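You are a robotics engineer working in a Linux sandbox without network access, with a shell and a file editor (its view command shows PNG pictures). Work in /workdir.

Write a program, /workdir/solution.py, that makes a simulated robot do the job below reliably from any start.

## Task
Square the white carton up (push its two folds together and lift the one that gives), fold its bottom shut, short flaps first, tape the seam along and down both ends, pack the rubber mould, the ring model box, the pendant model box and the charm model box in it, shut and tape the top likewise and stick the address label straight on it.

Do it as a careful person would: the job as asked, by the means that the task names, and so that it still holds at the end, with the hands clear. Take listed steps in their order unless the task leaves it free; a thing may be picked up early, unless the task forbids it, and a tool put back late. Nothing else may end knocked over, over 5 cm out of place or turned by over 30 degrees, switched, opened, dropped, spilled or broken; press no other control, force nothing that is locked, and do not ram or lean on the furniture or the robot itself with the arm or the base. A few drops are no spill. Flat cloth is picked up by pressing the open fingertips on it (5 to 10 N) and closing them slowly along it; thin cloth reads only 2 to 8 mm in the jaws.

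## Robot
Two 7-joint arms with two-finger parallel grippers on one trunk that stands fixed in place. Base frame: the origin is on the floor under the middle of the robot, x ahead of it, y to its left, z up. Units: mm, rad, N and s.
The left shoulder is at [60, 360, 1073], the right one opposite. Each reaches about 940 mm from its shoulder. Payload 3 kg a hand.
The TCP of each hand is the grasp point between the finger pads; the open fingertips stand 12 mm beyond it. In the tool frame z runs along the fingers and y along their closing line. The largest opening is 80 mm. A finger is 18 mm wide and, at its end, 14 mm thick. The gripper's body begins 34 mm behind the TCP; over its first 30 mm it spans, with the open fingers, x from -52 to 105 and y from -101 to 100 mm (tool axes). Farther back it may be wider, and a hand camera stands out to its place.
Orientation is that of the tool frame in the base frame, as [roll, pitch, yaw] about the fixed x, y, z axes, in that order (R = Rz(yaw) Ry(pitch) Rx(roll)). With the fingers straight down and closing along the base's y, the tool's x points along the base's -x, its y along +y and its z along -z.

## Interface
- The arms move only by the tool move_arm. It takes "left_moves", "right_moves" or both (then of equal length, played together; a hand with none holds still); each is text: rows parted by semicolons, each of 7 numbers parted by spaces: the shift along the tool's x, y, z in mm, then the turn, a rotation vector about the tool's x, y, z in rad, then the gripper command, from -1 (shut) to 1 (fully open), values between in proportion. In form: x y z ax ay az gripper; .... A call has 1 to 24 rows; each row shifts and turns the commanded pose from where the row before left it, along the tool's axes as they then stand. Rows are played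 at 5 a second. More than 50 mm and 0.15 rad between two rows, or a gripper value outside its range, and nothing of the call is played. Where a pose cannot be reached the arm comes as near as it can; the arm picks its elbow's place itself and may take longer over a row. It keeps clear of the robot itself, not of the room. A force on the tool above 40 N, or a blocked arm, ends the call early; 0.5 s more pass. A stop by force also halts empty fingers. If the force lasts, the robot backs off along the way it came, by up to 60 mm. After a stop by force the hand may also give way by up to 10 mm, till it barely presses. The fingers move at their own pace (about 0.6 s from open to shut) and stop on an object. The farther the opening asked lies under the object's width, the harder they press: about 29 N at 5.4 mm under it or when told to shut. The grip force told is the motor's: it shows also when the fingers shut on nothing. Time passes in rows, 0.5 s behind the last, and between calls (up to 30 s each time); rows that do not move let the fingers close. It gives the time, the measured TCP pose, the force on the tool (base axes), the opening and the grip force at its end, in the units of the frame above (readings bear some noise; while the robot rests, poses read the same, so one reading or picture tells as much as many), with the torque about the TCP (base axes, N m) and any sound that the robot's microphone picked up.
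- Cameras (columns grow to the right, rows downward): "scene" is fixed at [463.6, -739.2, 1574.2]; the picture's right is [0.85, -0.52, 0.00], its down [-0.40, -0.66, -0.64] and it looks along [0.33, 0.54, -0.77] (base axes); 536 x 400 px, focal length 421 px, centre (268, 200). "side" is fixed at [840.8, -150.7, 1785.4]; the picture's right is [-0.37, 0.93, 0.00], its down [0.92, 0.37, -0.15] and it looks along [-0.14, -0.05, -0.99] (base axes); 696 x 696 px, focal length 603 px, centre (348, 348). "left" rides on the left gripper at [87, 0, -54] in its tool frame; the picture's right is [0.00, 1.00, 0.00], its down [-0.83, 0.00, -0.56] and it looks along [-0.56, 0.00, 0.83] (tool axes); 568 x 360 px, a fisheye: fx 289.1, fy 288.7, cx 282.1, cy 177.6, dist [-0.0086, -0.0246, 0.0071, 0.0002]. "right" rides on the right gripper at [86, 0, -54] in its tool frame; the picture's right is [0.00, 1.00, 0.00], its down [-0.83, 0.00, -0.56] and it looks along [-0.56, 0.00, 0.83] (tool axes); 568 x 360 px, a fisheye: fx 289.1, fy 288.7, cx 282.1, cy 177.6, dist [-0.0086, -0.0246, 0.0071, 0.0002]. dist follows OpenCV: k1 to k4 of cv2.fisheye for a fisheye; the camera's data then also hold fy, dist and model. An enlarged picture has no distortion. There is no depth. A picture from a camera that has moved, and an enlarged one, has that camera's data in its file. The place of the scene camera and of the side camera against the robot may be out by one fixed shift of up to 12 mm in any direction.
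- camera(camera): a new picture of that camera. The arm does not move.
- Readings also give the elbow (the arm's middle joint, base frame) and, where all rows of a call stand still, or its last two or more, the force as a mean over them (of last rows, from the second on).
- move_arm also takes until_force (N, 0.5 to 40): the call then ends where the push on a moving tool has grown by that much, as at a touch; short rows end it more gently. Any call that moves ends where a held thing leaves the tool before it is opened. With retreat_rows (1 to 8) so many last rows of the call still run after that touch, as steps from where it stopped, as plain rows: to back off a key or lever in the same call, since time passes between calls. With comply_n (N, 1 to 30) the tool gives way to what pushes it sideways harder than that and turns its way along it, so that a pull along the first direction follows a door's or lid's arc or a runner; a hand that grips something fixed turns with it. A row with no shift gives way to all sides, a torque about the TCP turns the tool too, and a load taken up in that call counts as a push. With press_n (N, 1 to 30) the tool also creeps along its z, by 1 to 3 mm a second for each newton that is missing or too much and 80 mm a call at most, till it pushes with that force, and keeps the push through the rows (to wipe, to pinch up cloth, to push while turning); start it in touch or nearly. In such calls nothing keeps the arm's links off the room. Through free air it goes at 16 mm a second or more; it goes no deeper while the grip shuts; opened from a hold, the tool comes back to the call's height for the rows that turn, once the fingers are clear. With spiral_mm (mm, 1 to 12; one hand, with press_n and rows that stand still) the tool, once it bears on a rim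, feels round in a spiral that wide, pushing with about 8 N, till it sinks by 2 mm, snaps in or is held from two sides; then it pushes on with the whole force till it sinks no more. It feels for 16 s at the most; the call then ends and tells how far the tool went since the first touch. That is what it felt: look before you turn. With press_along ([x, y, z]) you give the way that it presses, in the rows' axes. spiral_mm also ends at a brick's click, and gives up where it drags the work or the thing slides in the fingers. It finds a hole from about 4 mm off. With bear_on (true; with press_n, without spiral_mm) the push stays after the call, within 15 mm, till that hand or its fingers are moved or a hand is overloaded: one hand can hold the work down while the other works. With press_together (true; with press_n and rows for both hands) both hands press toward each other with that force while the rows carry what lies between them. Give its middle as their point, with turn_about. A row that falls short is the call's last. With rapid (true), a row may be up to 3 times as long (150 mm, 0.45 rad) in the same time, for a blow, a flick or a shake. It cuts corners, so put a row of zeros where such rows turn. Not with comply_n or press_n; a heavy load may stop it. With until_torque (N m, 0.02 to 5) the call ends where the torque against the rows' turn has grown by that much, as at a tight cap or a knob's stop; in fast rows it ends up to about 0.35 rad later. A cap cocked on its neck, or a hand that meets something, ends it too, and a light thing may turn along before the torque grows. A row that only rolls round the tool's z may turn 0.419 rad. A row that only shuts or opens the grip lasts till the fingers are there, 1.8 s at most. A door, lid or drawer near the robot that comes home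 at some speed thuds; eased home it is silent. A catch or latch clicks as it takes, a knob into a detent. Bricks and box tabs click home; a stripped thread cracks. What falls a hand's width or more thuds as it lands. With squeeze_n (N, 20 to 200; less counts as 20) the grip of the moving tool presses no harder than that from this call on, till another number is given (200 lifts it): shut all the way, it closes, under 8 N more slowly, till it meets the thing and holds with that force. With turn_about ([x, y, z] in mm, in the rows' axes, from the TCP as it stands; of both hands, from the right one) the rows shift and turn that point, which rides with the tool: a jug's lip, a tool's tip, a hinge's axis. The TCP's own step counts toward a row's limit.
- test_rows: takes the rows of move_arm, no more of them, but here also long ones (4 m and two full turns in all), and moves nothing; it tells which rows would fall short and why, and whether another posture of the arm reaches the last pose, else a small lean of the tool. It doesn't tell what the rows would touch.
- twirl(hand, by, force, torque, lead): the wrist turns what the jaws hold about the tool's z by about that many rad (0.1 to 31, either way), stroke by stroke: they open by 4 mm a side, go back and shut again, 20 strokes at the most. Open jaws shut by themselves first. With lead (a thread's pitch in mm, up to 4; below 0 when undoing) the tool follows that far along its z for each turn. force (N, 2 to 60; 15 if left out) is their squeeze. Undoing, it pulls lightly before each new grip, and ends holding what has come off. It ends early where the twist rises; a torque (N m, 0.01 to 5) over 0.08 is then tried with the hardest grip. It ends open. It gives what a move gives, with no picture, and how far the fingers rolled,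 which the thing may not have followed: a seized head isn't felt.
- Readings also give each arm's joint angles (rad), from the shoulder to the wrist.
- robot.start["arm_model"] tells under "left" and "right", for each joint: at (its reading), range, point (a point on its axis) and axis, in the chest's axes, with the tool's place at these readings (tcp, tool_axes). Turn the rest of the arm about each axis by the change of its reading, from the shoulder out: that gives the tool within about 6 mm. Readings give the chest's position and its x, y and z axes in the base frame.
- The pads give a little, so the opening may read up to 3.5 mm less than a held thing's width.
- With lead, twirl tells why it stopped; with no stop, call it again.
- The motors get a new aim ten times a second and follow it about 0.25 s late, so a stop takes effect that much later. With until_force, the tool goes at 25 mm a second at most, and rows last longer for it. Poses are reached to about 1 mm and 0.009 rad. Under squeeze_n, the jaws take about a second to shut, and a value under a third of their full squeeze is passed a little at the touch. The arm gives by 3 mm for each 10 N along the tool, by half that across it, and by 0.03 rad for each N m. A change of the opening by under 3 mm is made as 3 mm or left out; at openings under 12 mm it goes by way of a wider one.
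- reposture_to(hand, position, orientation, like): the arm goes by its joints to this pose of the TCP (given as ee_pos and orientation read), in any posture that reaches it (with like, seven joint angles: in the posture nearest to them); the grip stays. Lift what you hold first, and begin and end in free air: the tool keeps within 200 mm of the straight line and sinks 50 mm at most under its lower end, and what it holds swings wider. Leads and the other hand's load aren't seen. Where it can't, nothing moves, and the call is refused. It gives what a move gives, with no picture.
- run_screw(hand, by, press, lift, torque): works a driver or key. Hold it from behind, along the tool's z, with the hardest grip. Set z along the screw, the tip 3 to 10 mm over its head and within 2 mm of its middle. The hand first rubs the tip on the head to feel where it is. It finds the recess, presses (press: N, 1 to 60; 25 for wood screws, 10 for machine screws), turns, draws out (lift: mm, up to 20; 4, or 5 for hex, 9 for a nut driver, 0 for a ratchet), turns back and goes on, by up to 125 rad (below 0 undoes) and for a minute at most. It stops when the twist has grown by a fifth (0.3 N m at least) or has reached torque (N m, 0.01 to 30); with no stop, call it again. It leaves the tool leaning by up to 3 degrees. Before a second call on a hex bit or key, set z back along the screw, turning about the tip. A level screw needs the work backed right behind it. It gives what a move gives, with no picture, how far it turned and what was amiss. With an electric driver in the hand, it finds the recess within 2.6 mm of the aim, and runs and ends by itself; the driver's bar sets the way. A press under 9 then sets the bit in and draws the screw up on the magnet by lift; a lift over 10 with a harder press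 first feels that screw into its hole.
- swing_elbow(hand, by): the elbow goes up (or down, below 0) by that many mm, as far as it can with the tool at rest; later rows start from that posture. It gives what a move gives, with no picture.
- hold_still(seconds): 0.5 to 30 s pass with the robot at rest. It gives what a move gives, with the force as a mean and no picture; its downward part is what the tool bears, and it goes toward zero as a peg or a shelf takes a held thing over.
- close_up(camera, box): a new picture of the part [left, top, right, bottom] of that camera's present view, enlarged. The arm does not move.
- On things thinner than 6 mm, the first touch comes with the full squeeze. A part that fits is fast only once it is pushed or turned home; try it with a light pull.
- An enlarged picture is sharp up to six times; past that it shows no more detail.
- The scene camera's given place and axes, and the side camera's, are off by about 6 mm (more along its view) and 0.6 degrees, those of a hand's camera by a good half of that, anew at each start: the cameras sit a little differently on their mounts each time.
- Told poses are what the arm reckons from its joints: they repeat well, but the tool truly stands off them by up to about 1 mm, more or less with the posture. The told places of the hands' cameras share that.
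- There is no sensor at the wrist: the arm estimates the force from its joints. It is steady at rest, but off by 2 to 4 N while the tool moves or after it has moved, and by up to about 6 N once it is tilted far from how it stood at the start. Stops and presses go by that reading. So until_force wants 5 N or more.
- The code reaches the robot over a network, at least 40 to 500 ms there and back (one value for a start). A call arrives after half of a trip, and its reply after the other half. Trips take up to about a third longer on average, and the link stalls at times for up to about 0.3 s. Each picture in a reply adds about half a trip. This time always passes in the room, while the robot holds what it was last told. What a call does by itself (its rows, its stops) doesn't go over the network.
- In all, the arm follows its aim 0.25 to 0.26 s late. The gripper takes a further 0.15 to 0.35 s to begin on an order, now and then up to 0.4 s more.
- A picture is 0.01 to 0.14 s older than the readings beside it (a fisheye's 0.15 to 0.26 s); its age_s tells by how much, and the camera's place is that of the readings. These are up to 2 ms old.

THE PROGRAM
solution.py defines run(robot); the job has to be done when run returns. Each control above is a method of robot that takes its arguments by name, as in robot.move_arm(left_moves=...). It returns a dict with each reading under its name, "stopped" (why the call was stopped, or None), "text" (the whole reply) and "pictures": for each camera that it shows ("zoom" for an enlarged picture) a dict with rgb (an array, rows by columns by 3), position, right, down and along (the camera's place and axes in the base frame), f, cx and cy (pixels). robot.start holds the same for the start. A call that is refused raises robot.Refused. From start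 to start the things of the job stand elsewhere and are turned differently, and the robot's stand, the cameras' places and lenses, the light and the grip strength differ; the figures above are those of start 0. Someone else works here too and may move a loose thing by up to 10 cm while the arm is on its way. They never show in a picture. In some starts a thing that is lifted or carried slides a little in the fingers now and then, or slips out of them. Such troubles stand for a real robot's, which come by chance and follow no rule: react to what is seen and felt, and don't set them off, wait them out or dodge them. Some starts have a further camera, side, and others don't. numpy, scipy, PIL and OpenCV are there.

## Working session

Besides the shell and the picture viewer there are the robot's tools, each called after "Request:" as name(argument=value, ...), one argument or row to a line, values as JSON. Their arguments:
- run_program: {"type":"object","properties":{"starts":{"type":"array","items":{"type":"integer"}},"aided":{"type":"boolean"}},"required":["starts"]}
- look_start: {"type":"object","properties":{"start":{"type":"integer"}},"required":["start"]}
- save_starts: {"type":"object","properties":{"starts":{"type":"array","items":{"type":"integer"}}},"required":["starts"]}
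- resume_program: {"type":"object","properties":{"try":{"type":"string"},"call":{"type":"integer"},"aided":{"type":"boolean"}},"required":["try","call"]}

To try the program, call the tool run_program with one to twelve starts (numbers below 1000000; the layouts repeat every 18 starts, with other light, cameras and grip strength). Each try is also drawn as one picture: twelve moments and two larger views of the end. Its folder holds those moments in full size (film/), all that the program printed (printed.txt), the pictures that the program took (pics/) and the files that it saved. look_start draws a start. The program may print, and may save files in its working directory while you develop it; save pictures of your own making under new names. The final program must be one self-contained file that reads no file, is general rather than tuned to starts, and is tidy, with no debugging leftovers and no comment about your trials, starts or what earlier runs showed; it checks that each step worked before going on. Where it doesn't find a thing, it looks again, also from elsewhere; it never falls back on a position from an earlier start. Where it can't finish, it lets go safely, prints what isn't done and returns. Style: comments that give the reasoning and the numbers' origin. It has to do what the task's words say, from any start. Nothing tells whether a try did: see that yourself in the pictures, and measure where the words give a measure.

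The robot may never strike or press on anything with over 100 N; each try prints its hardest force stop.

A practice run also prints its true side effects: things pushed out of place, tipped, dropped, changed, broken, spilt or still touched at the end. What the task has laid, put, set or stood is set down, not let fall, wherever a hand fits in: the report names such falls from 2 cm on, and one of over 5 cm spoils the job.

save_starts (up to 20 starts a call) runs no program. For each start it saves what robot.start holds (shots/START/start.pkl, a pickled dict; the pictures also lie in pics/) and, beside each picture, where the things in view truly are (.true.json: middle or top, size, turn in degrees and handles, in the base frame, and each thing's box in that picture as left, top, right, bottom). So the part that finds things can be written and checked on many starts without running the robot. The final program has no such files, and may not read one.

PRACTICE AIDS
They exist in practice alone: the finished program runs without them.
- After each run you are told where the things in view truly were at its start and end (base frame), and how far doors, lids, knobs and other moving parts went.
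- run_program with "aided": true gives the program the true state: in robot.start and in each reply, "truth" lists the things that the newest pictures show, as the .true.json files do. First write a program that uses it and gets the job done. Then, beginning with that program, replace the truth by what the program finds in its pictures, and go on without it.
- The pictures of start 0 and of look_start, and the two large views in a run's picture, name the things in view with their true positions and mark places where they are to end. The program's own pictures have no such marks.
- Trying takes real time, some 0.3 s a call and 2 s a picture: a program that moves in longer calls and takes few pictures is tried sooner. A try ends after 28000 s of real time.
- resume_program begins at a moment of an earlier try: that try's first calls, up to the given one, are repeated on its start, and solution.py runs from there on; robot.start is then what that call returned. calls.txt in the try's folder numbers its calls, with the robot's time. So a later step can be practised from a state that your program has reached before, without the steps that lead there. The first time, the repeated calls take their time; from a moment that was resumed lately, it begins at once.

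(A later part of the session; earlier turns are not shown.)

```bash
cd /workdir && cat src/g_job.py | head -300
```

```text
# ---------------------------------------------------------------- the job

def close(a, b, mm, degrees):
    return max(a.gap(b) / (mm, np.radians(degrees))) < 1


def check(worked, complaint):
    if not worked:
        raise Trouble(complaint)


class Job:
    """The steps of the job. Each begins from what it sees, so it can be tried again after trouble."""

    def __init__(self, robot):
        self.rig = Rig(robot)
        self.eyes = Eyes(self.rig)
        self.planner = Planner(self.rig, self.eyes)
        self.work = self.site = None    # what the carton was last placed for, and where
        self.held = {}                  # for a laden hand, the thing's name and the grasp on it
        self.used = []                  # the goods once packed, the feeder once empty
        self.steps = [("find the things", self.eyes.survey),
                      ("square the carton up", self.erect),
                      ("stand the carton bottom up", self.stand_up),
                      ("fold the bottom shut", self.fold),
                      ("tape the bottom", self.tape),
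                      ("turn the carton over", self.turn_over),
                      *[("pack the " + name, lambda name=name: self.pack(name)) for name in GOODS],
                      ("fold the top shut", self.fold),
                      ("tape the top", self.tape),
                      ("stick the label on", self.address)]

    @property
    def carton(self):
        return self.eyes.places["carton"]

    def loose(self):
        return [name for name in GOODS if name not in self.used]

    # ------------------------------------------------------------ keeping track

    def review(self):
        """Looks at all the things again, as they may have been moved or have slipped from a hand."""
        for name in THINGS:
            if name in self.loose() and name not in self.rig.room and self.eyes.sees_packed(name):
                self.used.append(name)
            if name not in self.used:
                self.eyes.find(name, "right" if name in ("carton", "gun") else "left", [])

    def confirm(self, pictures):
        """Measures the carton afresh; the work planned only holds if it is about where it was."""
        expected = self.carton
        seen = self.eyes.recognise("carton", pictures)
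        check(seen and close(expected, seen, 25, 8), "the carton is not as expected")
        return pictures

    def take_stand(self, paths, opening):
        """Brings hands to the starts of their paths on the carton, the nearer one first."""
        for hand in sorted(paths, key=lambda hand: norm(self.rig.aim[hand].p - self.carton.p)):
            self.rig.grip(hand, opening)
            self.rig.travel(hand, self.carton @ sparse(paths[hand]))

    def hover(self, hand, name, grasps, onward=lambda grasp: []):
        """Brings a hand over the best of some grasps() on a thing; gives it in the thing's frame.

        Things may be moved while the arm is on its way, so the hand stops short, where its
        camera sees the whole thing, and seeks it again.
        """
        self.rig.park(OTHER[hand])
        for _ in range(4):
            place = self.eyes.places[name]
            paths = [place @ [before(grasp), grasp] + onward(grasp) for grasp in grasps()]
            check(paths, "there is no room to grasp the %s" % name)
            grasp = place.inverse() @ self.rig.travel(hand, *paths)[1]
            seen = self.eyes.recognise(name, [self.eyes.shoot(hand)])
            if seen and close(place, seen, 10, 8):
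                self.rig.go(hand, [seen @ grasp + z * Z for z in (80, 35)], step=20)
                return grasp
            if not seen:
                self.eyes.find(name, hand, [])
        raise Trouble("the %s does not stay in one place" % name)

    def withdraw(self):
        """Takes both hands off the work, and sets down what they still hold."""
        rig, eyes, self.site = self.rig, self.eyes, None
        for hand in HANDS:
            if hand in self.held and rig.opening(hand) < 10:
                del self.held[hand]
                rig.load[hand] = None
            if rig.load[hand] is None:
                rig.grip(hand, max(rig.jaws[hand], 40))
        low = [hand for hand in HANDS if eyes.top and rig.aim[hand].p[2] < eyes.top + 240]
        if low:
            # Level hands may have the carton between them, so they draw back before they rise.
            clear = {hand: rig.aim[hand].back(20 * (rig.aim[hand].R[2, 2] > -0.3)) for hand in low}
            rig.move({hand: [pose, pose + (eyes.top + 250 - pose.p[2]) * Z] for hand, pose in clear.items()}, step=10)
        for hand, (name, grasp) in list(self.held.items()):
            rig.park(OTHER[hand])
            self.put(hand, name, grasp, [eyes.places[name]])

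    # ------------------------------------------------------------ moving things about

    def bring(self, *works):
        """Slides the carton to a place that suits some work, and clears the goods from there."""
        placed = self.site and self.work in works and close(self.carton, self.site, 25, 8)
        if self.site and not placed:
            self.review()
        shape = self.carton.inverse() @ self.rig.room["carton"]
        stuck = [name for name in self.loose() if not self.grasps("left", name)]
        if not placed:
            self.work, self.site = self.planner.site(self.carton, shape, works, stuck)
        work, site = self.work, self.carton if placed else self.site
        needed = carried(site.p, site.R, np.vstack([filled(shape), work.balls])) + (0, 0, 0, work.berth - 4)
        for _ in range(6):
            way = self.planner.slide(self.carton, site, shape, stuck)
            swept = np.vstack([needed, *carried(*stacked(way), filled(shape))])
            for name in self.loose():
                if name not in stuck and clearance(swept, self.rig.room[name]) < 4:
                    self.set_aside(name, swept)
            if close(self.carton, site, 8, 4):
                return
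            self.drag(way)
        raise Trouble("the carton does not follow the hand")

    def drag(self, way):
        """Slides the carton by an upright flap, or else by bearing on it."""
        rig, eyes = self.rig, self.eyes
        pinch = eyes.skew and pinching(eyes.upper)
        grasps = pinch or (dragging(LID)[1::2] if eyes.skew else dragging(12))      # a pad on each long flap
        rig.grip("right", 40 if pinch else 80)
        grasp = self.hover("right", "carton", lambda: grasps, lambda grasp: [pose @ grasp for pose in way])
        rig.go("right", self.carton @ grasp + 4 * Z, step=15)
        if pinch:
            rig.grip("right", 0, squeeze_n=200)
            rig.shift("right", 3 * Z)
        else:
            rig.bear("right", 10)
        grasp = self.carton.inverse() @ rig.aim["right"]
        rig.go("right", [pose @ grasp for pose in way[1:]], step=12, angle=0.05)
        rig.grip("right", 40 if pinch else 80)
        rig.shift("right", 130 * Z)
        eyes.place("carton", way[-1])
        eyes.find("carton", "right", [eyes.shoot("right")])

    def access(self, hand, name, poses):
        """The room (mm, up to 15) that an open hand has on its way to each of some grasps on a thing."""
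        rig, paths = self.rig, [[before(pose), pose + 35 * Z, pose] for pose in poses]
        room = clearance(carried(*stacked(sum(paths, [])), OPEN_HAND), rig.obstacles("bench", name))
        ease = rig.arms[hand].postures(paths, rig.obstacles(), 16)[1]
        return np.minimum(room.reshape(-1, 3).min(1), 100 * ease - 8).clip(None, 15)

    def grasps(self, hand, name):
        """The ways in which a hand can take one of the goods, best first; it is the right that packs."""
        ways = holds(name, hand == "right")
        room = self.access(hand, name, self.eyes.places[name] @ ways)
        return [ways[i] for i in np.argsort(np.linspace(0, 4, len(ways)) - room.clip(None, 8)) if room[i] > 0]

    def pick(self, hand, name, grasps, opening, squeeze):
        """Lifts a thing by one of some grasps(); gives the hand's pose in the thing's frame."""
        rig, thing = self.rig, THINGS[name]
        for _ in range(4):
            rig.grip(hand, opening)
            grasp = self.hover(hand, name, grasps)
            pose = self.eyes.places[name] @ grasp
            if not rig.go(hand, pose, until_force=7):
                rig.grip(hand, 0, squeeze_n=squeeze)
                rig.shift(hand, 130 * Z, step=25); st('picked',[hand])
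                if abs(rig.opening(hand) - np.ptp(thing.shape @ grasp.R[:, 1])) < 7:
                    self.held[hand], rig.load[hand] = (name, grasp), filled(grasp.inverse() @ thing.bulk)
                    del rig.room[name]
                    return grasp
                rig.go(hand, pose, until_force=7)
                rig.grip(hand, opening)
            rig.shift(hand, 130 * Z)
        raise Trouble("the %s could not be picked up" % name)

    def let_go(self, hand):
        self.rig.grip(hand, min(self.rig.opening(hand) + 14, 80))
        self.rig.load[hand] = None
        del self.held[hand]

    def put(self, hand, name, grasp, places):
        """Stands the held thing at the best of some places on the bench."""
        rig = self.rig
        pose = rig.travel(hand, *[[place @ grasp + z * Z for z in (110, 0)] for place in places])[1]
        rig.go(hand, pose + 40 * Z, step=25)
        rig.touch(hand, -55 * Z, 5)
        self.let_go(hand)
        self.eyes.place(name, pose @ grasp.inverse())
        rig.shift(hand, 60 * Z)
        rig.jaws[hand] = 80
        rig.go(hand, before(pose))
        self.eyes.find(name, hand, [self.eyes.shoot(hand)])

    def set_aside(self, name, swept, hand_over=False):
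        """Moves one of the goods out of the way of some balls, and before it any that hem it in.

        To hand it over, it goes where the right hand can take it for packing.
        """
        eyes, place = self.eyes, self.eyes.places[name]
        for other in sorted(self.loose(), key=lambda other: norm(eyes.places[other].p - place.p)):
            if self.grasps("left", name):
                break
            if self.grasps("left", other):
                self.set_aside(other, [*swept, vec(*place.p, 70)])
        grasp = self.pick("left", name, lambda: self.grasps("left", name), 80, 20)
        near = vec(450, 0 if hand_over else 300, 0)
        places = [Pose(p, turn(Z, yaw) @ place.R) for margin in (80, 55)
                  for p in eyes.free_spots(near, margin, swept)[:60:3] for yaw in (0, -45, 45, -90, 90)]
        check(places, "the bench has no room for the %s" % name)
        room = self.access("left", name, [place @ grasp for place in places])
        if hand_over:
            taken = sum([place @ holds(name, True)[:2] for place in places], [])
            room = np.minimum(room, self.access("right", name, taken).reshape(-1, 2).max(1))
        print('  aside',name,hand_over,room.max(),(room>10).sum())
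        self.put("left", name, grasp, [places[i] for i in np.flatnonzero(room > room.max() - 2)[:8]])

    # ------------------------------------------------------------ setting the carton up

    def erect(self):
        if not self.eyes.skew:
            self.bring(ERECTING)
            self.square()
            self.lock()
        self.eyes.find("carton", "left", self.look_into_mouth())
        check(abs(self.eyes.skew - 90) < 15, "the carton does not stay square")

    def look_into_mouth(self):
        return [self.eyes.look("left", self.carton.p, self.carton.yaw + 55, 380, 45)]

    def square(self):
        """Pushes the two folds together and lifts the right one; ends with that hand holding the carton square."""
        rig, eyes = self.rig, self.eyes
        self.take_stand({hand: [beside_fold(hand, 110)] + [squaring(hand, a) for a in OPENING] for hand in HANDS}, 50)
        self.confirm([eyes.shoot(hand) for hand in HANDS])
        flat = self.carton
        rig.move({hand: flat @ [beside_fold(hand, 30), beside_fold(hand, 5)] for hand in HANDS}, step=20)
        # The left fold is only 7 mm high, so that hand feels for the bench.
        low = (rig.touch("left", -15 * Z).p - (flat @ beside_fold("left", -3)).p) * Z
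        rig.move({"left": [flat @ beside_fold("left", 0) + low, flat @ squaring("left", 0) + low],
                  "right": flat @ [beside_fold("right", 0), squaring("right", 0) + 5 * X]}, step=5)
        # Where the right hand feels the carton against the left tells its length to the millimetre.
        slack = {"left": low, "right": rig.touch("right", flat.R @ X * -15).p - (flat @ squaring("right", 0)).p}
        print('slack',low[2].round(1),flat.R.T@slack['right'])
        for part in (OPENING[:19],OPENING[19:]):
            rig.move({hand: [flat @ squaring(hand, a) + slack[hand] for a in part] for hand in HANDS}, step=4)
            st('sq%d'%part[-1])
        rig.bear("right", 25, rig.aim["right"].R[:, 2], 40); st('cradle')
        eyes.lower, eyes.upper, eyes.skew = OPEN, OPEN, 90
        lying = eyes.place("carton", flat @ LYING)
        rig.go("left", [rig.aim["left"] + lying.R @ by for by in (vec(-15, 0, 0), vec(-40, 20, 0))], step=8)
        rig.shift("left", 180 * Z)

    def lock(self):
        """Folds one short flap in, which keeps the walls from springing back; it only fits a square carton."""
        rig, eyes = self.rig, self.eyes
        for _ in range(6):
            pictures = self.look_into_mouth()
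            if not eyes.recognise("carton", pictures):
                pictures = [eyes.look("left", self.carton.p, self.carton.yaw + 20, 420, 35)]
                check(eyes.recognise("carton", pictures), "the carton did not open")
            if eyes.flap(2, pictures) > 35:
                break
            if abs(eyes.skew - 90) > 1.5:
                rig.shift("right", -WIDTH * cos(eyes.skew) * self.carton.R[:, 0], step=3)
                continue
            rig.grip("left", 0)
            path = rig.travel("left", self.carton @ locking())
            rig.go("left", path[1], step=25)
            rig.go("left", path[2:], step=6); st('lock')
            rig.go("left", path[::-1], step=25)
            eyes.expect(2, 52)
        rig.go("right", [rig.aim["right"] + self.carton.R @ by for by in (vec(6, 10, 0), vec(40, 40, 0))], step=5)
        rig.shift("right", 100 * Z)

    def roll(self, axis, angle, shape, grasp):
        """Turns the carton between both hands; gives the pose in which that leaves it."""
        rig, carton = self.rig, self.carton
        axis = carton.R @ axis
        approach, carry, retreat = ({hand: rolling(hand, carton, axis, angle, shape, grasp)[k] for hand in HANDS}
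                                    for k in range(3))
        self.take_stand({hand: carton.inverse() @ (approach[hand] + carry[hand] + retreat[hand]) for hand in HANDS}, 40)
        check(not rig.move({hand: approach[hand][:2] for hand in HANDS}, until_force=12),
              "a hand met something beside the carton")
        idle = (rig.force("left") - rig.force("right")) @ axis
        rig.move({hand: approach[hand][2:] for hand in HANDS}, step=10); print('  squeeze',round((rig.force("left") - rig.force("right")) @ axis - idle))
        check((rig.force("left") - rig.force("right")) @ axis > idle + 4, "the carton is not between the hands")
        rig.move(carry, step=15, angle=0.1); st('rolled')
        rig.move(retreat, step=10, angle=0.1)
        return rolled(carton, axis, angle, shape)

    def look_over(self):
        eyes = self.eyes
        eyes.find("carton", "left", [eyes.look(hand, self.carton.p, -SIDE[hand] * 50) for hand in HANDS])

    def stand_up(self):
        if self.carton.R[2, 2] < 0.5:
            self.eyes.place("carton", self.roll(*STANDING_UP))
        self.look_over()
```

```bash
cd /workdir && cat src/g_job.py | tail -n +301; cat src/f_sites.py
```

```text
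    def turn_over(self):
        eyes = self.eyes
        if eyes.lower is OPEN:
            self.bring(FLIPPING)
            carton = self.roll(*TURNING_OVER)
            eyes.lower, eyes.upper, eyes.skew = SHUT, OPEN, 90
            eyes.place("carton", carton @ Pose(0 * Z, turn(Y, 180)))
        self.look_over()

    # ------------------------------------------------------------ shutting and taping an end

    def fold(self):
        rig, eyes = self.rig, self.eyes
        self.bring(*SEALING)
        if eyes.upper[1] < FOLDED:
            self.crease()
            rig.grip("right", 80)
            gap = FLAP * (sin(eyes.upper[2]) - sin(eyes.upper[0])) / 2
            rig.go("right", self.carton @ holding_short_flaps(gap), step=12); st('hold',['right'])
            self.fold_long_flap("left", 1)
        self.stand_by_flaps(1)
        if eyes.upper[3] < FOLDED:
            self.fold_long_flap("right", 3)
        self.stand_by_flaps(3)

    def crease(self):
        """Overbends the short flaps; each springs back by half, far enough in for one hand to hold both."""
        rig, eyes = self.rig, self.eyes
        for _ in range(5):
            self.take_stand({"left": sum(folding("left"), []),
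                             "right": holding_short_flaps() + creasing(1) + creasing(-1)}, 70)
            pictures = self.confirm([eyes.shoot(hand) for hand in HANDS])
            angle, k = min((eyes.flap(k, pictures), k) for k in (0, 2))
            if angle > 49:
                return
            path = self.carton @ creasing(1 - k, angle)
            rig.grip("right", 0)
            rig.go("right", path[:2])
            rig.go("right", path[2:-1], step=6)
            rig.go("right", [path[-1], self.carton @ holding_short_flaps()[0]])
            eyes.expect(k, 58)
        raise Trouble("the short flaps do not stay in")

    def fold_long_flap(self, hand, k):
        """Folds a long flap flat. It springs back by half, which still keeps the short flaps down."""
        rig = self.rig
        approach, first, second, back = self.carton @ list(folding(hand, self.eyes.upper[k]))
        rig.go(hand, approach[1:-1], step=25)
        rig.go(hand, approach[-1:] + first, step=5); st('f40',[hand])
        if hand == "left":
            rig.shift("right", 130 * Z, step=15)
            rig.shift("right", self.carton.R @ vec(0, -100, 40))
        rig.go(hand, second, step=8); st('f95',[hand])
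        rig.go(hand, back)
        self.eyes.expect([0, 2, k], (87, 87, 45))

    def stand_by_flaps(self, k):
        self.take_stand({hand: sum(folding(hand), []) for hand in HANDS}, 70)
        pictures = self.confirm([self.eyes.shoot(hand) for hand in HANDS])
        check(self.eyes.flap(k, pictures) > FOLDED, "a long flap does not stay in")

    def tape(self):
        rig, eyes = self.rig, self.eyes
        self.bring(*SEALING)
        self.pick("right", "gun", lambda: [HANDLE], 60, 200)
        rig.travel("right", self.carton @ sparse(sum(taping(self.work.onward), [])), beside=self.carton @ holding_long_flaps()); eyes.shoot('right')
        self.confirm([eyes.look("left", self.carton.p + 60 * Z, self.carton.yaw - 50, 400, 55)])
        self.draw_tape()
        eyes.expect(range(4), SHUT)
        self.put("right", "gun", HANDLE, [eyes.places["gun"]])
        for hand, end, yaw in (("left", -1, -25), ("right", 1, 150)):
            picture = eyes.look(hand, self.carton.p, self.carton.yaw + yaw, 380, 50)
            self.confirm([picture])
            check(eyes.taped(end, picture), "the tape does not run along the seam and down both ends")

    def press_roller(self):
        """Shifts the gun along its length till the roller bears on the lid with 10 N; gives that shift.

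        The force reading errs by as much as the tape needs to stick. The arm's give tells it
        better, 0.45 mm for each newton.
        """
        rig, shift = self.rig, 0
        for _ in range(3):
            aim, at = (pose @ GUN_GRIP.inverse() for pose in (rig.aim["right"], rig.pose("right")))
            missing = np.clip(4.5 + (aim.p - at.p)[2], -4, 4)
            if abs(missing) < 1:
                break
            rig.shift("right", missing * aim.R[:, 0], step=3); gr('  press')
            shift += missing
        return shift

    def draw_tape(self):
        """One strip from the far wall to the near one, while the left hand holds the carton."""
        rig, carton, onward = self.rig, self.carton, self.work.onward
        slide = onward * carton.R[:, 0]
        parts, steady = iter(carton @ taping(onward)), (carton + slide) @ steadying()
        deeper, inward = 0, 0

        def draw(path=None, step=7):
            rig.go("right", [pose + (inward - deeper * pose.R[:, 0]) for pose in path or next(parts)], step=step); gr('draw')

        self.take_stand({"left": helping_to_tape(onward)}, 70)
        rig.go("left", carton @ holding_long_flaps()[1:], step=12); st('hold',['left'])
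        draw(step=20)
        draw()
        deeper = self.press_roller()
        draw()
        if onward:
            # The left hand drags the carton; the roller eases off, to spare it the friction.
            lifted = {"left": rig.aim["left"] + -2 * Z, "right": rig.aim["right"] + 4 * Z}
            rig.move({hand: [pose, pose + slide] for hand, pose in lifted.items()}, step=10); st('slid')
            self.eyes.place("carton", carton + slide)
        rig.go("left", steady[:3], step=25)
        draw()
        rig.go("left", steady[3:], step=20)
        rig.bear("left", 14)
        draw()
        inward = rig.bear("right", 7, carton.R[:, 0]); gr('bear')
        draw()
        rig.sounds.clear()
        for pose in next(parts):
            if not rig.heard("snap"):
                draw([pose])
        draw(step=15)
        rig.go("left", steady[:1:-1], step=25)

    # ------------------------------------------------------------ packing

    def pack(self, name):
        """Makes two stacks by turns. In the task's order each thing ends 15 mm above the other
        stack, which the camera has to clear."""
        rig, eyes = self.rig, self.eyes
        if name in self.used:
            return
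        count = list(GOODS).index(name)
        side = 1 - 2 * (count % 2)
        height = sum(thing.shape[..., 2].max() for thing in list(GOODS.values())[count::-2])
        self.bring(FILLING)
        if not self.grasps("right", name):
            self.set_aside(name, [], hand_over=True)
        self.pick("right", name, lambda: self.grasps("right", name), 80, 20)
        self.confirm([eyes.look("right", self.carton @ vec(0, 25 * side, 60), self.carton.yaw + 90 * side, 310, 10)])
        path = rig.travel("right", self.carton @ packing(side, height))
        check(rig.opening("right") > 20, "the %s slipped from the hand" % name)
        rig.go("right", path[1], step=25)
        rig.go("right", path[2:], step=5, until_force=8); st('down',['right']); print((self.carton.inverse()@rig.pose('right')).p,FLOOR+height)
        arrived = rig.pose("right").p[2] < path[-1].p[2] + 14
        if arrived:
            self.let_go("right")
        rig.go("right", [pose for pose in path[::-1] if pose.p[2] > rig.aim["right"].p[2]], step=15)
        check(arrived, "the hand does not get into the carton")
        check(eyes.sees_packed(name), "the %s is not seen in the carton" % name)
        self.used.append(name)

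    # ------------------------------------------------------------ the label

    def address(self):
        if "feeder" not in self.used:
            self.bring(ADDRESSING)
            self.take_label()
        if self.rig.load["left"] is not None:
            self.lay_label()
        self.smooth_label()

    def take_label(self):
        rig, eyes = self.rig, self.eyes
        rig.grip("left", 60)
        self.hover("left", "feeder", lambda: [OFFERED @ holding_label(30, 0, -25)])
        label = eyes.places["feeder"] @ OFFERED
        rig.go("left", label @ [holding_label(30, 0, -25), holding_label(30, 0)], step=10)
        rig.grip("left", 0, squeeze_n=200); st('pinch',['left'])
        rig.go("left", label @ [holding_label(30, 40), holding_label(30, 150, -30)], step=8)
        check(shown([eyes.shoot("left")], label @ brick(40, 40, 0), "dark").mean() > 0.5, "the label stays on the feeder")
        rig.load["left"] = filled(boxes((-38, 38, -60, 0, 0, 100)))
        self.used.append("feeder")

    def lay_label(self):
        """The glue clings to a finger, so the right hand holds the label down while the left draws away."""
        rig, eyes = self.rig, self.eyes
        rig.travel("left", self.carton @ LABEL @ sparse(sum(labelling(), [])))
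        rig.grip("right", 30)
        self.confirm([eyes.look("right", self.carton.p, self.carton.yaw + 110, 340, 40)])
        label = self.carton @ LABEL; print('goal',label.p,label.yaw)
        lay, leave = label @ labelling()
        rig.go("left", lay, step=6)
        rig.go("right", rig.travel("right", label @ dabbing(40, 30), beside=leave)[1], step=20)
        rig.bear("right", 12)
        rig.grip("left", 10)
        rig.load["left"] = None
        rig.go("left", leave, step=1.5)
        rig.shift("left", label.R @ vec(-90, 0, 90))
        rig.shift("right", 60 * Z)

    def smooth_label(self):
        """Dabs the label down all over, as wiping would drag the carton; then checks it by its red band."""
        rig, label = self.rig, self.carton @ LABEL
        rig.park("left")
        rig.travel("right", label @ (dabbing(48) + dabbing(-48)))
        for x, opening in ((-4, 30), (-34, 30), (-50, 44), (26, 44), (42, 44)):
            down = label @ dabbing(x)[1]
            rig.jaws["right"] = opening
            rig.go("right", [down + 25 * Z, down], step=12)
            rig.bear("right", 12)
            rig.shift("right", 30 * Z)
        rig.jaws["right"] = 80
        rig.shift("right", 100 * Z)
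        pictures = self.confirm([self.eyes.look("right", self.carton.p, label.yaw, 320, 25)]); snap('right','res',None,0,['address'])
        seen, share = locate(boxes((-20, -7, -33, 33, 0, 1)), self.carton @ LABEL, pictures, "red", 10); print('  label',seen.p,seen.yaw,share)
        check(share > 0.4 and close(seen, self.carton @ LABEL, 20, 5), "the label does not lie straight on the lid")

    # ------------------------------------------------------------ seeing it through

    def attempt(self, step):
        """Tries a step up to five times, with a fresh look round after each trouble; tells if it worked."""
        for again in range(5):
            try:
                if again:
                    self.withdraw()
                if again and self.work:
                    self.review()
                step()
                return True
            except Exception as trouble:
                print("Trouble:", trouble); oops()
        return False

    def leave_off(self):
        for action in (self.withdraw, lambda: self.rig.park("left"), lambda: self.rig.park("right")):
            try:
                action()
            except (Trouble, self.rig.robot.Refused) as trouble:
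                print("Trouble:", trouble)


def run(robot):
    job = Job(robot)
    while job.steps and job.attempt(job.steps[0][1]):
        job.steps.pop(0)
    job.leave_off()
    print("Not done: " + "; ".join(name for name, _ in job.steps) if job.steps else "Done.")
# ---------------------------------------------------------------- choosing where to work

OPEN, SHUT = np.zeros(4), np.full(4, 90.0)
# The two rolls. Their grasps are high enough for the cameras, which reach down by 100 mm.
STANDING_UP = (-X, 90, carton_shape(OPEN, OPEN), vec(-OUTER[0], 52, 10))
TURNING_OVER = (Y, 180, carton_shape(OPEN, SHUT), vec(0, OUTER[1], -10))
HANDLE = GUN_GRIP + vec(228.5, -33, 29)         # the hand on the lying gun
GUN_LOAD = filled(HANDLE.inverse() @ THINGS["gun"].bulk)
LABEL = spot(4, 34, LID)        # beside the seam, as the leaflet shows; laying it draws it back by 4 mm
OFFERED = spot(0, 0, 75)        # the label on its feeder
FIXED = ["leaflet", "feeder", "gun"]


def sparse(path):
    """A path without the poses that lie close behind another."""
    kept = path[:1]
    for pose in path[1:]:
        if max(pose.gap(kept[-1]) / (30, 0.15)) > 1 or pose is path[-1]:
            kept.append(pose)
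    return subdivide([kept], 60, 0.25)[0]


class Work:
    """What the hands do with the carton in one place: paths in its frame, the hardest first.

    yaws and depths are the headings and the span of x worth trying. During the first path
    the other hand is at the poses beside. swept are balls for what moves besides the hands.
    berth is the room that the goods have to leave round it all.
    """

    def __init__(self, yaws, paths, depths=(0, 800), beside=(), swept=(), berth=4, onward=0):
        self.yaws, self.depths, self.beside, self.berth, self.onward = yaws, depths, room_for(beside), berth, onward
        self.paths = [(hand, sparse(path)) for hand, path in paths]
        swept = [carried(*stacked(path), HAND_BALLS) for _, path in self.paths] + list(swept)
        balls = np.vstack([each.reshape(-1, 4) for each in swept])
        self.balls = balls[np.unique(np.round(balls / 20), axis=0, return_index=True)[1]]


def helping_to_tape(onward):
    hold = holding_long_flaps()
    return hold + [pose + onward * X for pose in hold[-1:] + steadying()]


def sealing(onward):
    gun = sum(taping(onward), [])
    return Work(range(-42, 25, 6),
                [("right", gun), ("left", helping_to_tape(onward)),
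                 ("right", creasing(1) + creasing(-1) + holding_short_flaps())]
                + [(hand, sum(folding(hand)[:3], [])) for hand in HANDS],
                (580 - onward, 740 - onward), holding_long_flaps(),
                [carried(*stacked(sparse(gun)), GUN_LOAD), filled(carton_shape(OPEN, SHUT) + onward * X)],
                onward=onward)


ERECTING = Work(
    range(-120, -69, 6),
    [(hand, sum(rolling(hand, LYING, *STANDING_UP), [])) for hand in HANDS] + [("left", LYING @ locking())]
    + [(hand, [beside_fold(hand, 0)] + [squaring(hand, a) for a in OPENING]) for hand in HANDS])
SEALING = [sealing(onward) for onward in (0, 70, 140, 200)]
FLIPPING = Work(range(-36, 25, 6), [(hand, sum(rolling(hand, spot(0, 0, 0), *TURNING_OVER), [])) for hand in HANDS])
FILLING = Work(range(-48, -11, 6), [("right", packing(side, 0)) for side in (-1, 1)], berth=70)
ADDRESSING = Work(
    range(-96, 1, 12),
    [("right", LABEL @ dabbing(40, 30)), ("left", LABEL @ sum(labelling(), [])),
     ("right", LABEL @ (dabbing(48) + dabbing(-48)))], beside=LABEL @ labelling()[1])


class Planner:
    """Chooses places for the carton that leave the arms ease and the other things alone."""

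    def __init__(self, rig, eyes):
        self.rig, self.eyes = rig, eyes

    def gaps(self, poses, balls, names):
        """For balls carried to each of several upright poses, the gap to each of some things."""
        gaps, (p, R) = [np.full(len(poses), 1e3)], stacked(poses)
        for shape in [self.rig.room[name] for name in names if name in self.rig.room]:
            low = (poses[0] @ balls[:, :3])[:, 2] - balls[:, 3] < shape[..., 2].max() + 25
            gaps.append(np.concatenate([clearance(carried(p[i:i + 50], R[i:i + 50], balls[low]), shape)
                                        for i in range(0, len(p), 50)]))
        return np.array(gaps)

    def footing(self, poses):
        """How far the middle two thirds of the carton's outline keep from the bench's edge."""
        return carried(*stacked(poses), filled(brick(170, 100, 1)))[..., 0].min(1) - self.eyes.front

    def ease(self, sites, shape, work, ease, least):
        """Cuts a guess of the ease at some sites down to that of the arms; 0 where it is under least."""
        for k, (hand, path) in enumerate(work.paths):
            hopeful = np.flatnonzero(ease > least)
            if len(hopeful):
                ease[hopeful] = np.minimum(ease[hopeful], self.rig.arms[hand].postures(
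                    [sites[i] @ path for i in hopeful], self.rig.obstacles("carton", *GOODS), 24,
                    work=path[0].inverse() @ [*shape, *(() if k else work.beside)])[1])
        return np.where(ease > least, ease, 0)

    def site(self, start, shape, works, stuck):
        """The best of some ways to do a piece of work, and the best pose for it.

        25 mm of room count as much as 0.25 of ease; more is no use. Each of the goods in the
        way would have to be moved first, and so would the carton; that counts against a site.
        """
        best, score = None, -np.inf
        for work in works:
            sites = [start] + [spot(x, y, start.p[2], yaw) for y in range(-460, 41, 20) for yaw in work.yaws
                               for x in np.arange(max(self.eyes.front + 70, work.depths[0]), work.depths[1], 15)]
            balls = np.vstack([filled(shape), work.balls])
            room = np.vstack([self.gaps(sites, balls, FIXED), self.gaps(sites, balls, stuck) - work.berth,
                              self.footing(sites) - 10]).min(0).clip(None, 25) / 100
            cost = 0.03 * (self.gaps(sites, balls, GOODS) < work.berth).sum(0) + np.array(
                [0.04 * (site is not start) + start.gap(site) @ (1e-4, 1e-2) for site in sites])
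            order = np.argsort(cost - room)
            for batch in np.array_split(order, len(order) // 100 + 1):
                least = np.maximum(score + 0.01 + cost[batch], 0)
                ease = self.ease([sites[i] for i in batch], shape, work, room[batch], least)
                if ease.any():
                    i = np.where(ease > 0, ease - cost[batch], -np.inf).argmax()
                    best, score = (work, sites[batch[i]]), ease[i] - cost[batch[i]]
                    self.last = ease[i], room[batch[i]], cost[batch[i]], work.onward
        if not best:
            raise Trouble("the bench has no place with room and reach for the next step")
        return best

    def slide(self, start, goal, shape, stuck):
        """A way for the carton over the bench, straight or by way of one other pose."""
        balls, ways = filled(shape), []
        spread = np.linspace(0, 1, 80)[:, None] * np.random.default_rng(0).normal(size=(80, 3))
        for x, y, yaw in spread * (80, 80, 30):
            way = subdivide([[start, start.toward(goal, 0.5) @ spot(x, y, 0, yaw), goal]], 25, 0.14)[0]
            room = self.gaps(way[1:], balls, FIXED + stuck).min()
            hit = (self.gaps(way[1:], balls, GOODS).min(1) < 4).sum()
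            ways.append((min(room, self.footing(way).min(), 15) - 8 * hit - 0.2 * len(way), way))
        return max(ways, key=lambda each: each[0])[1]
```

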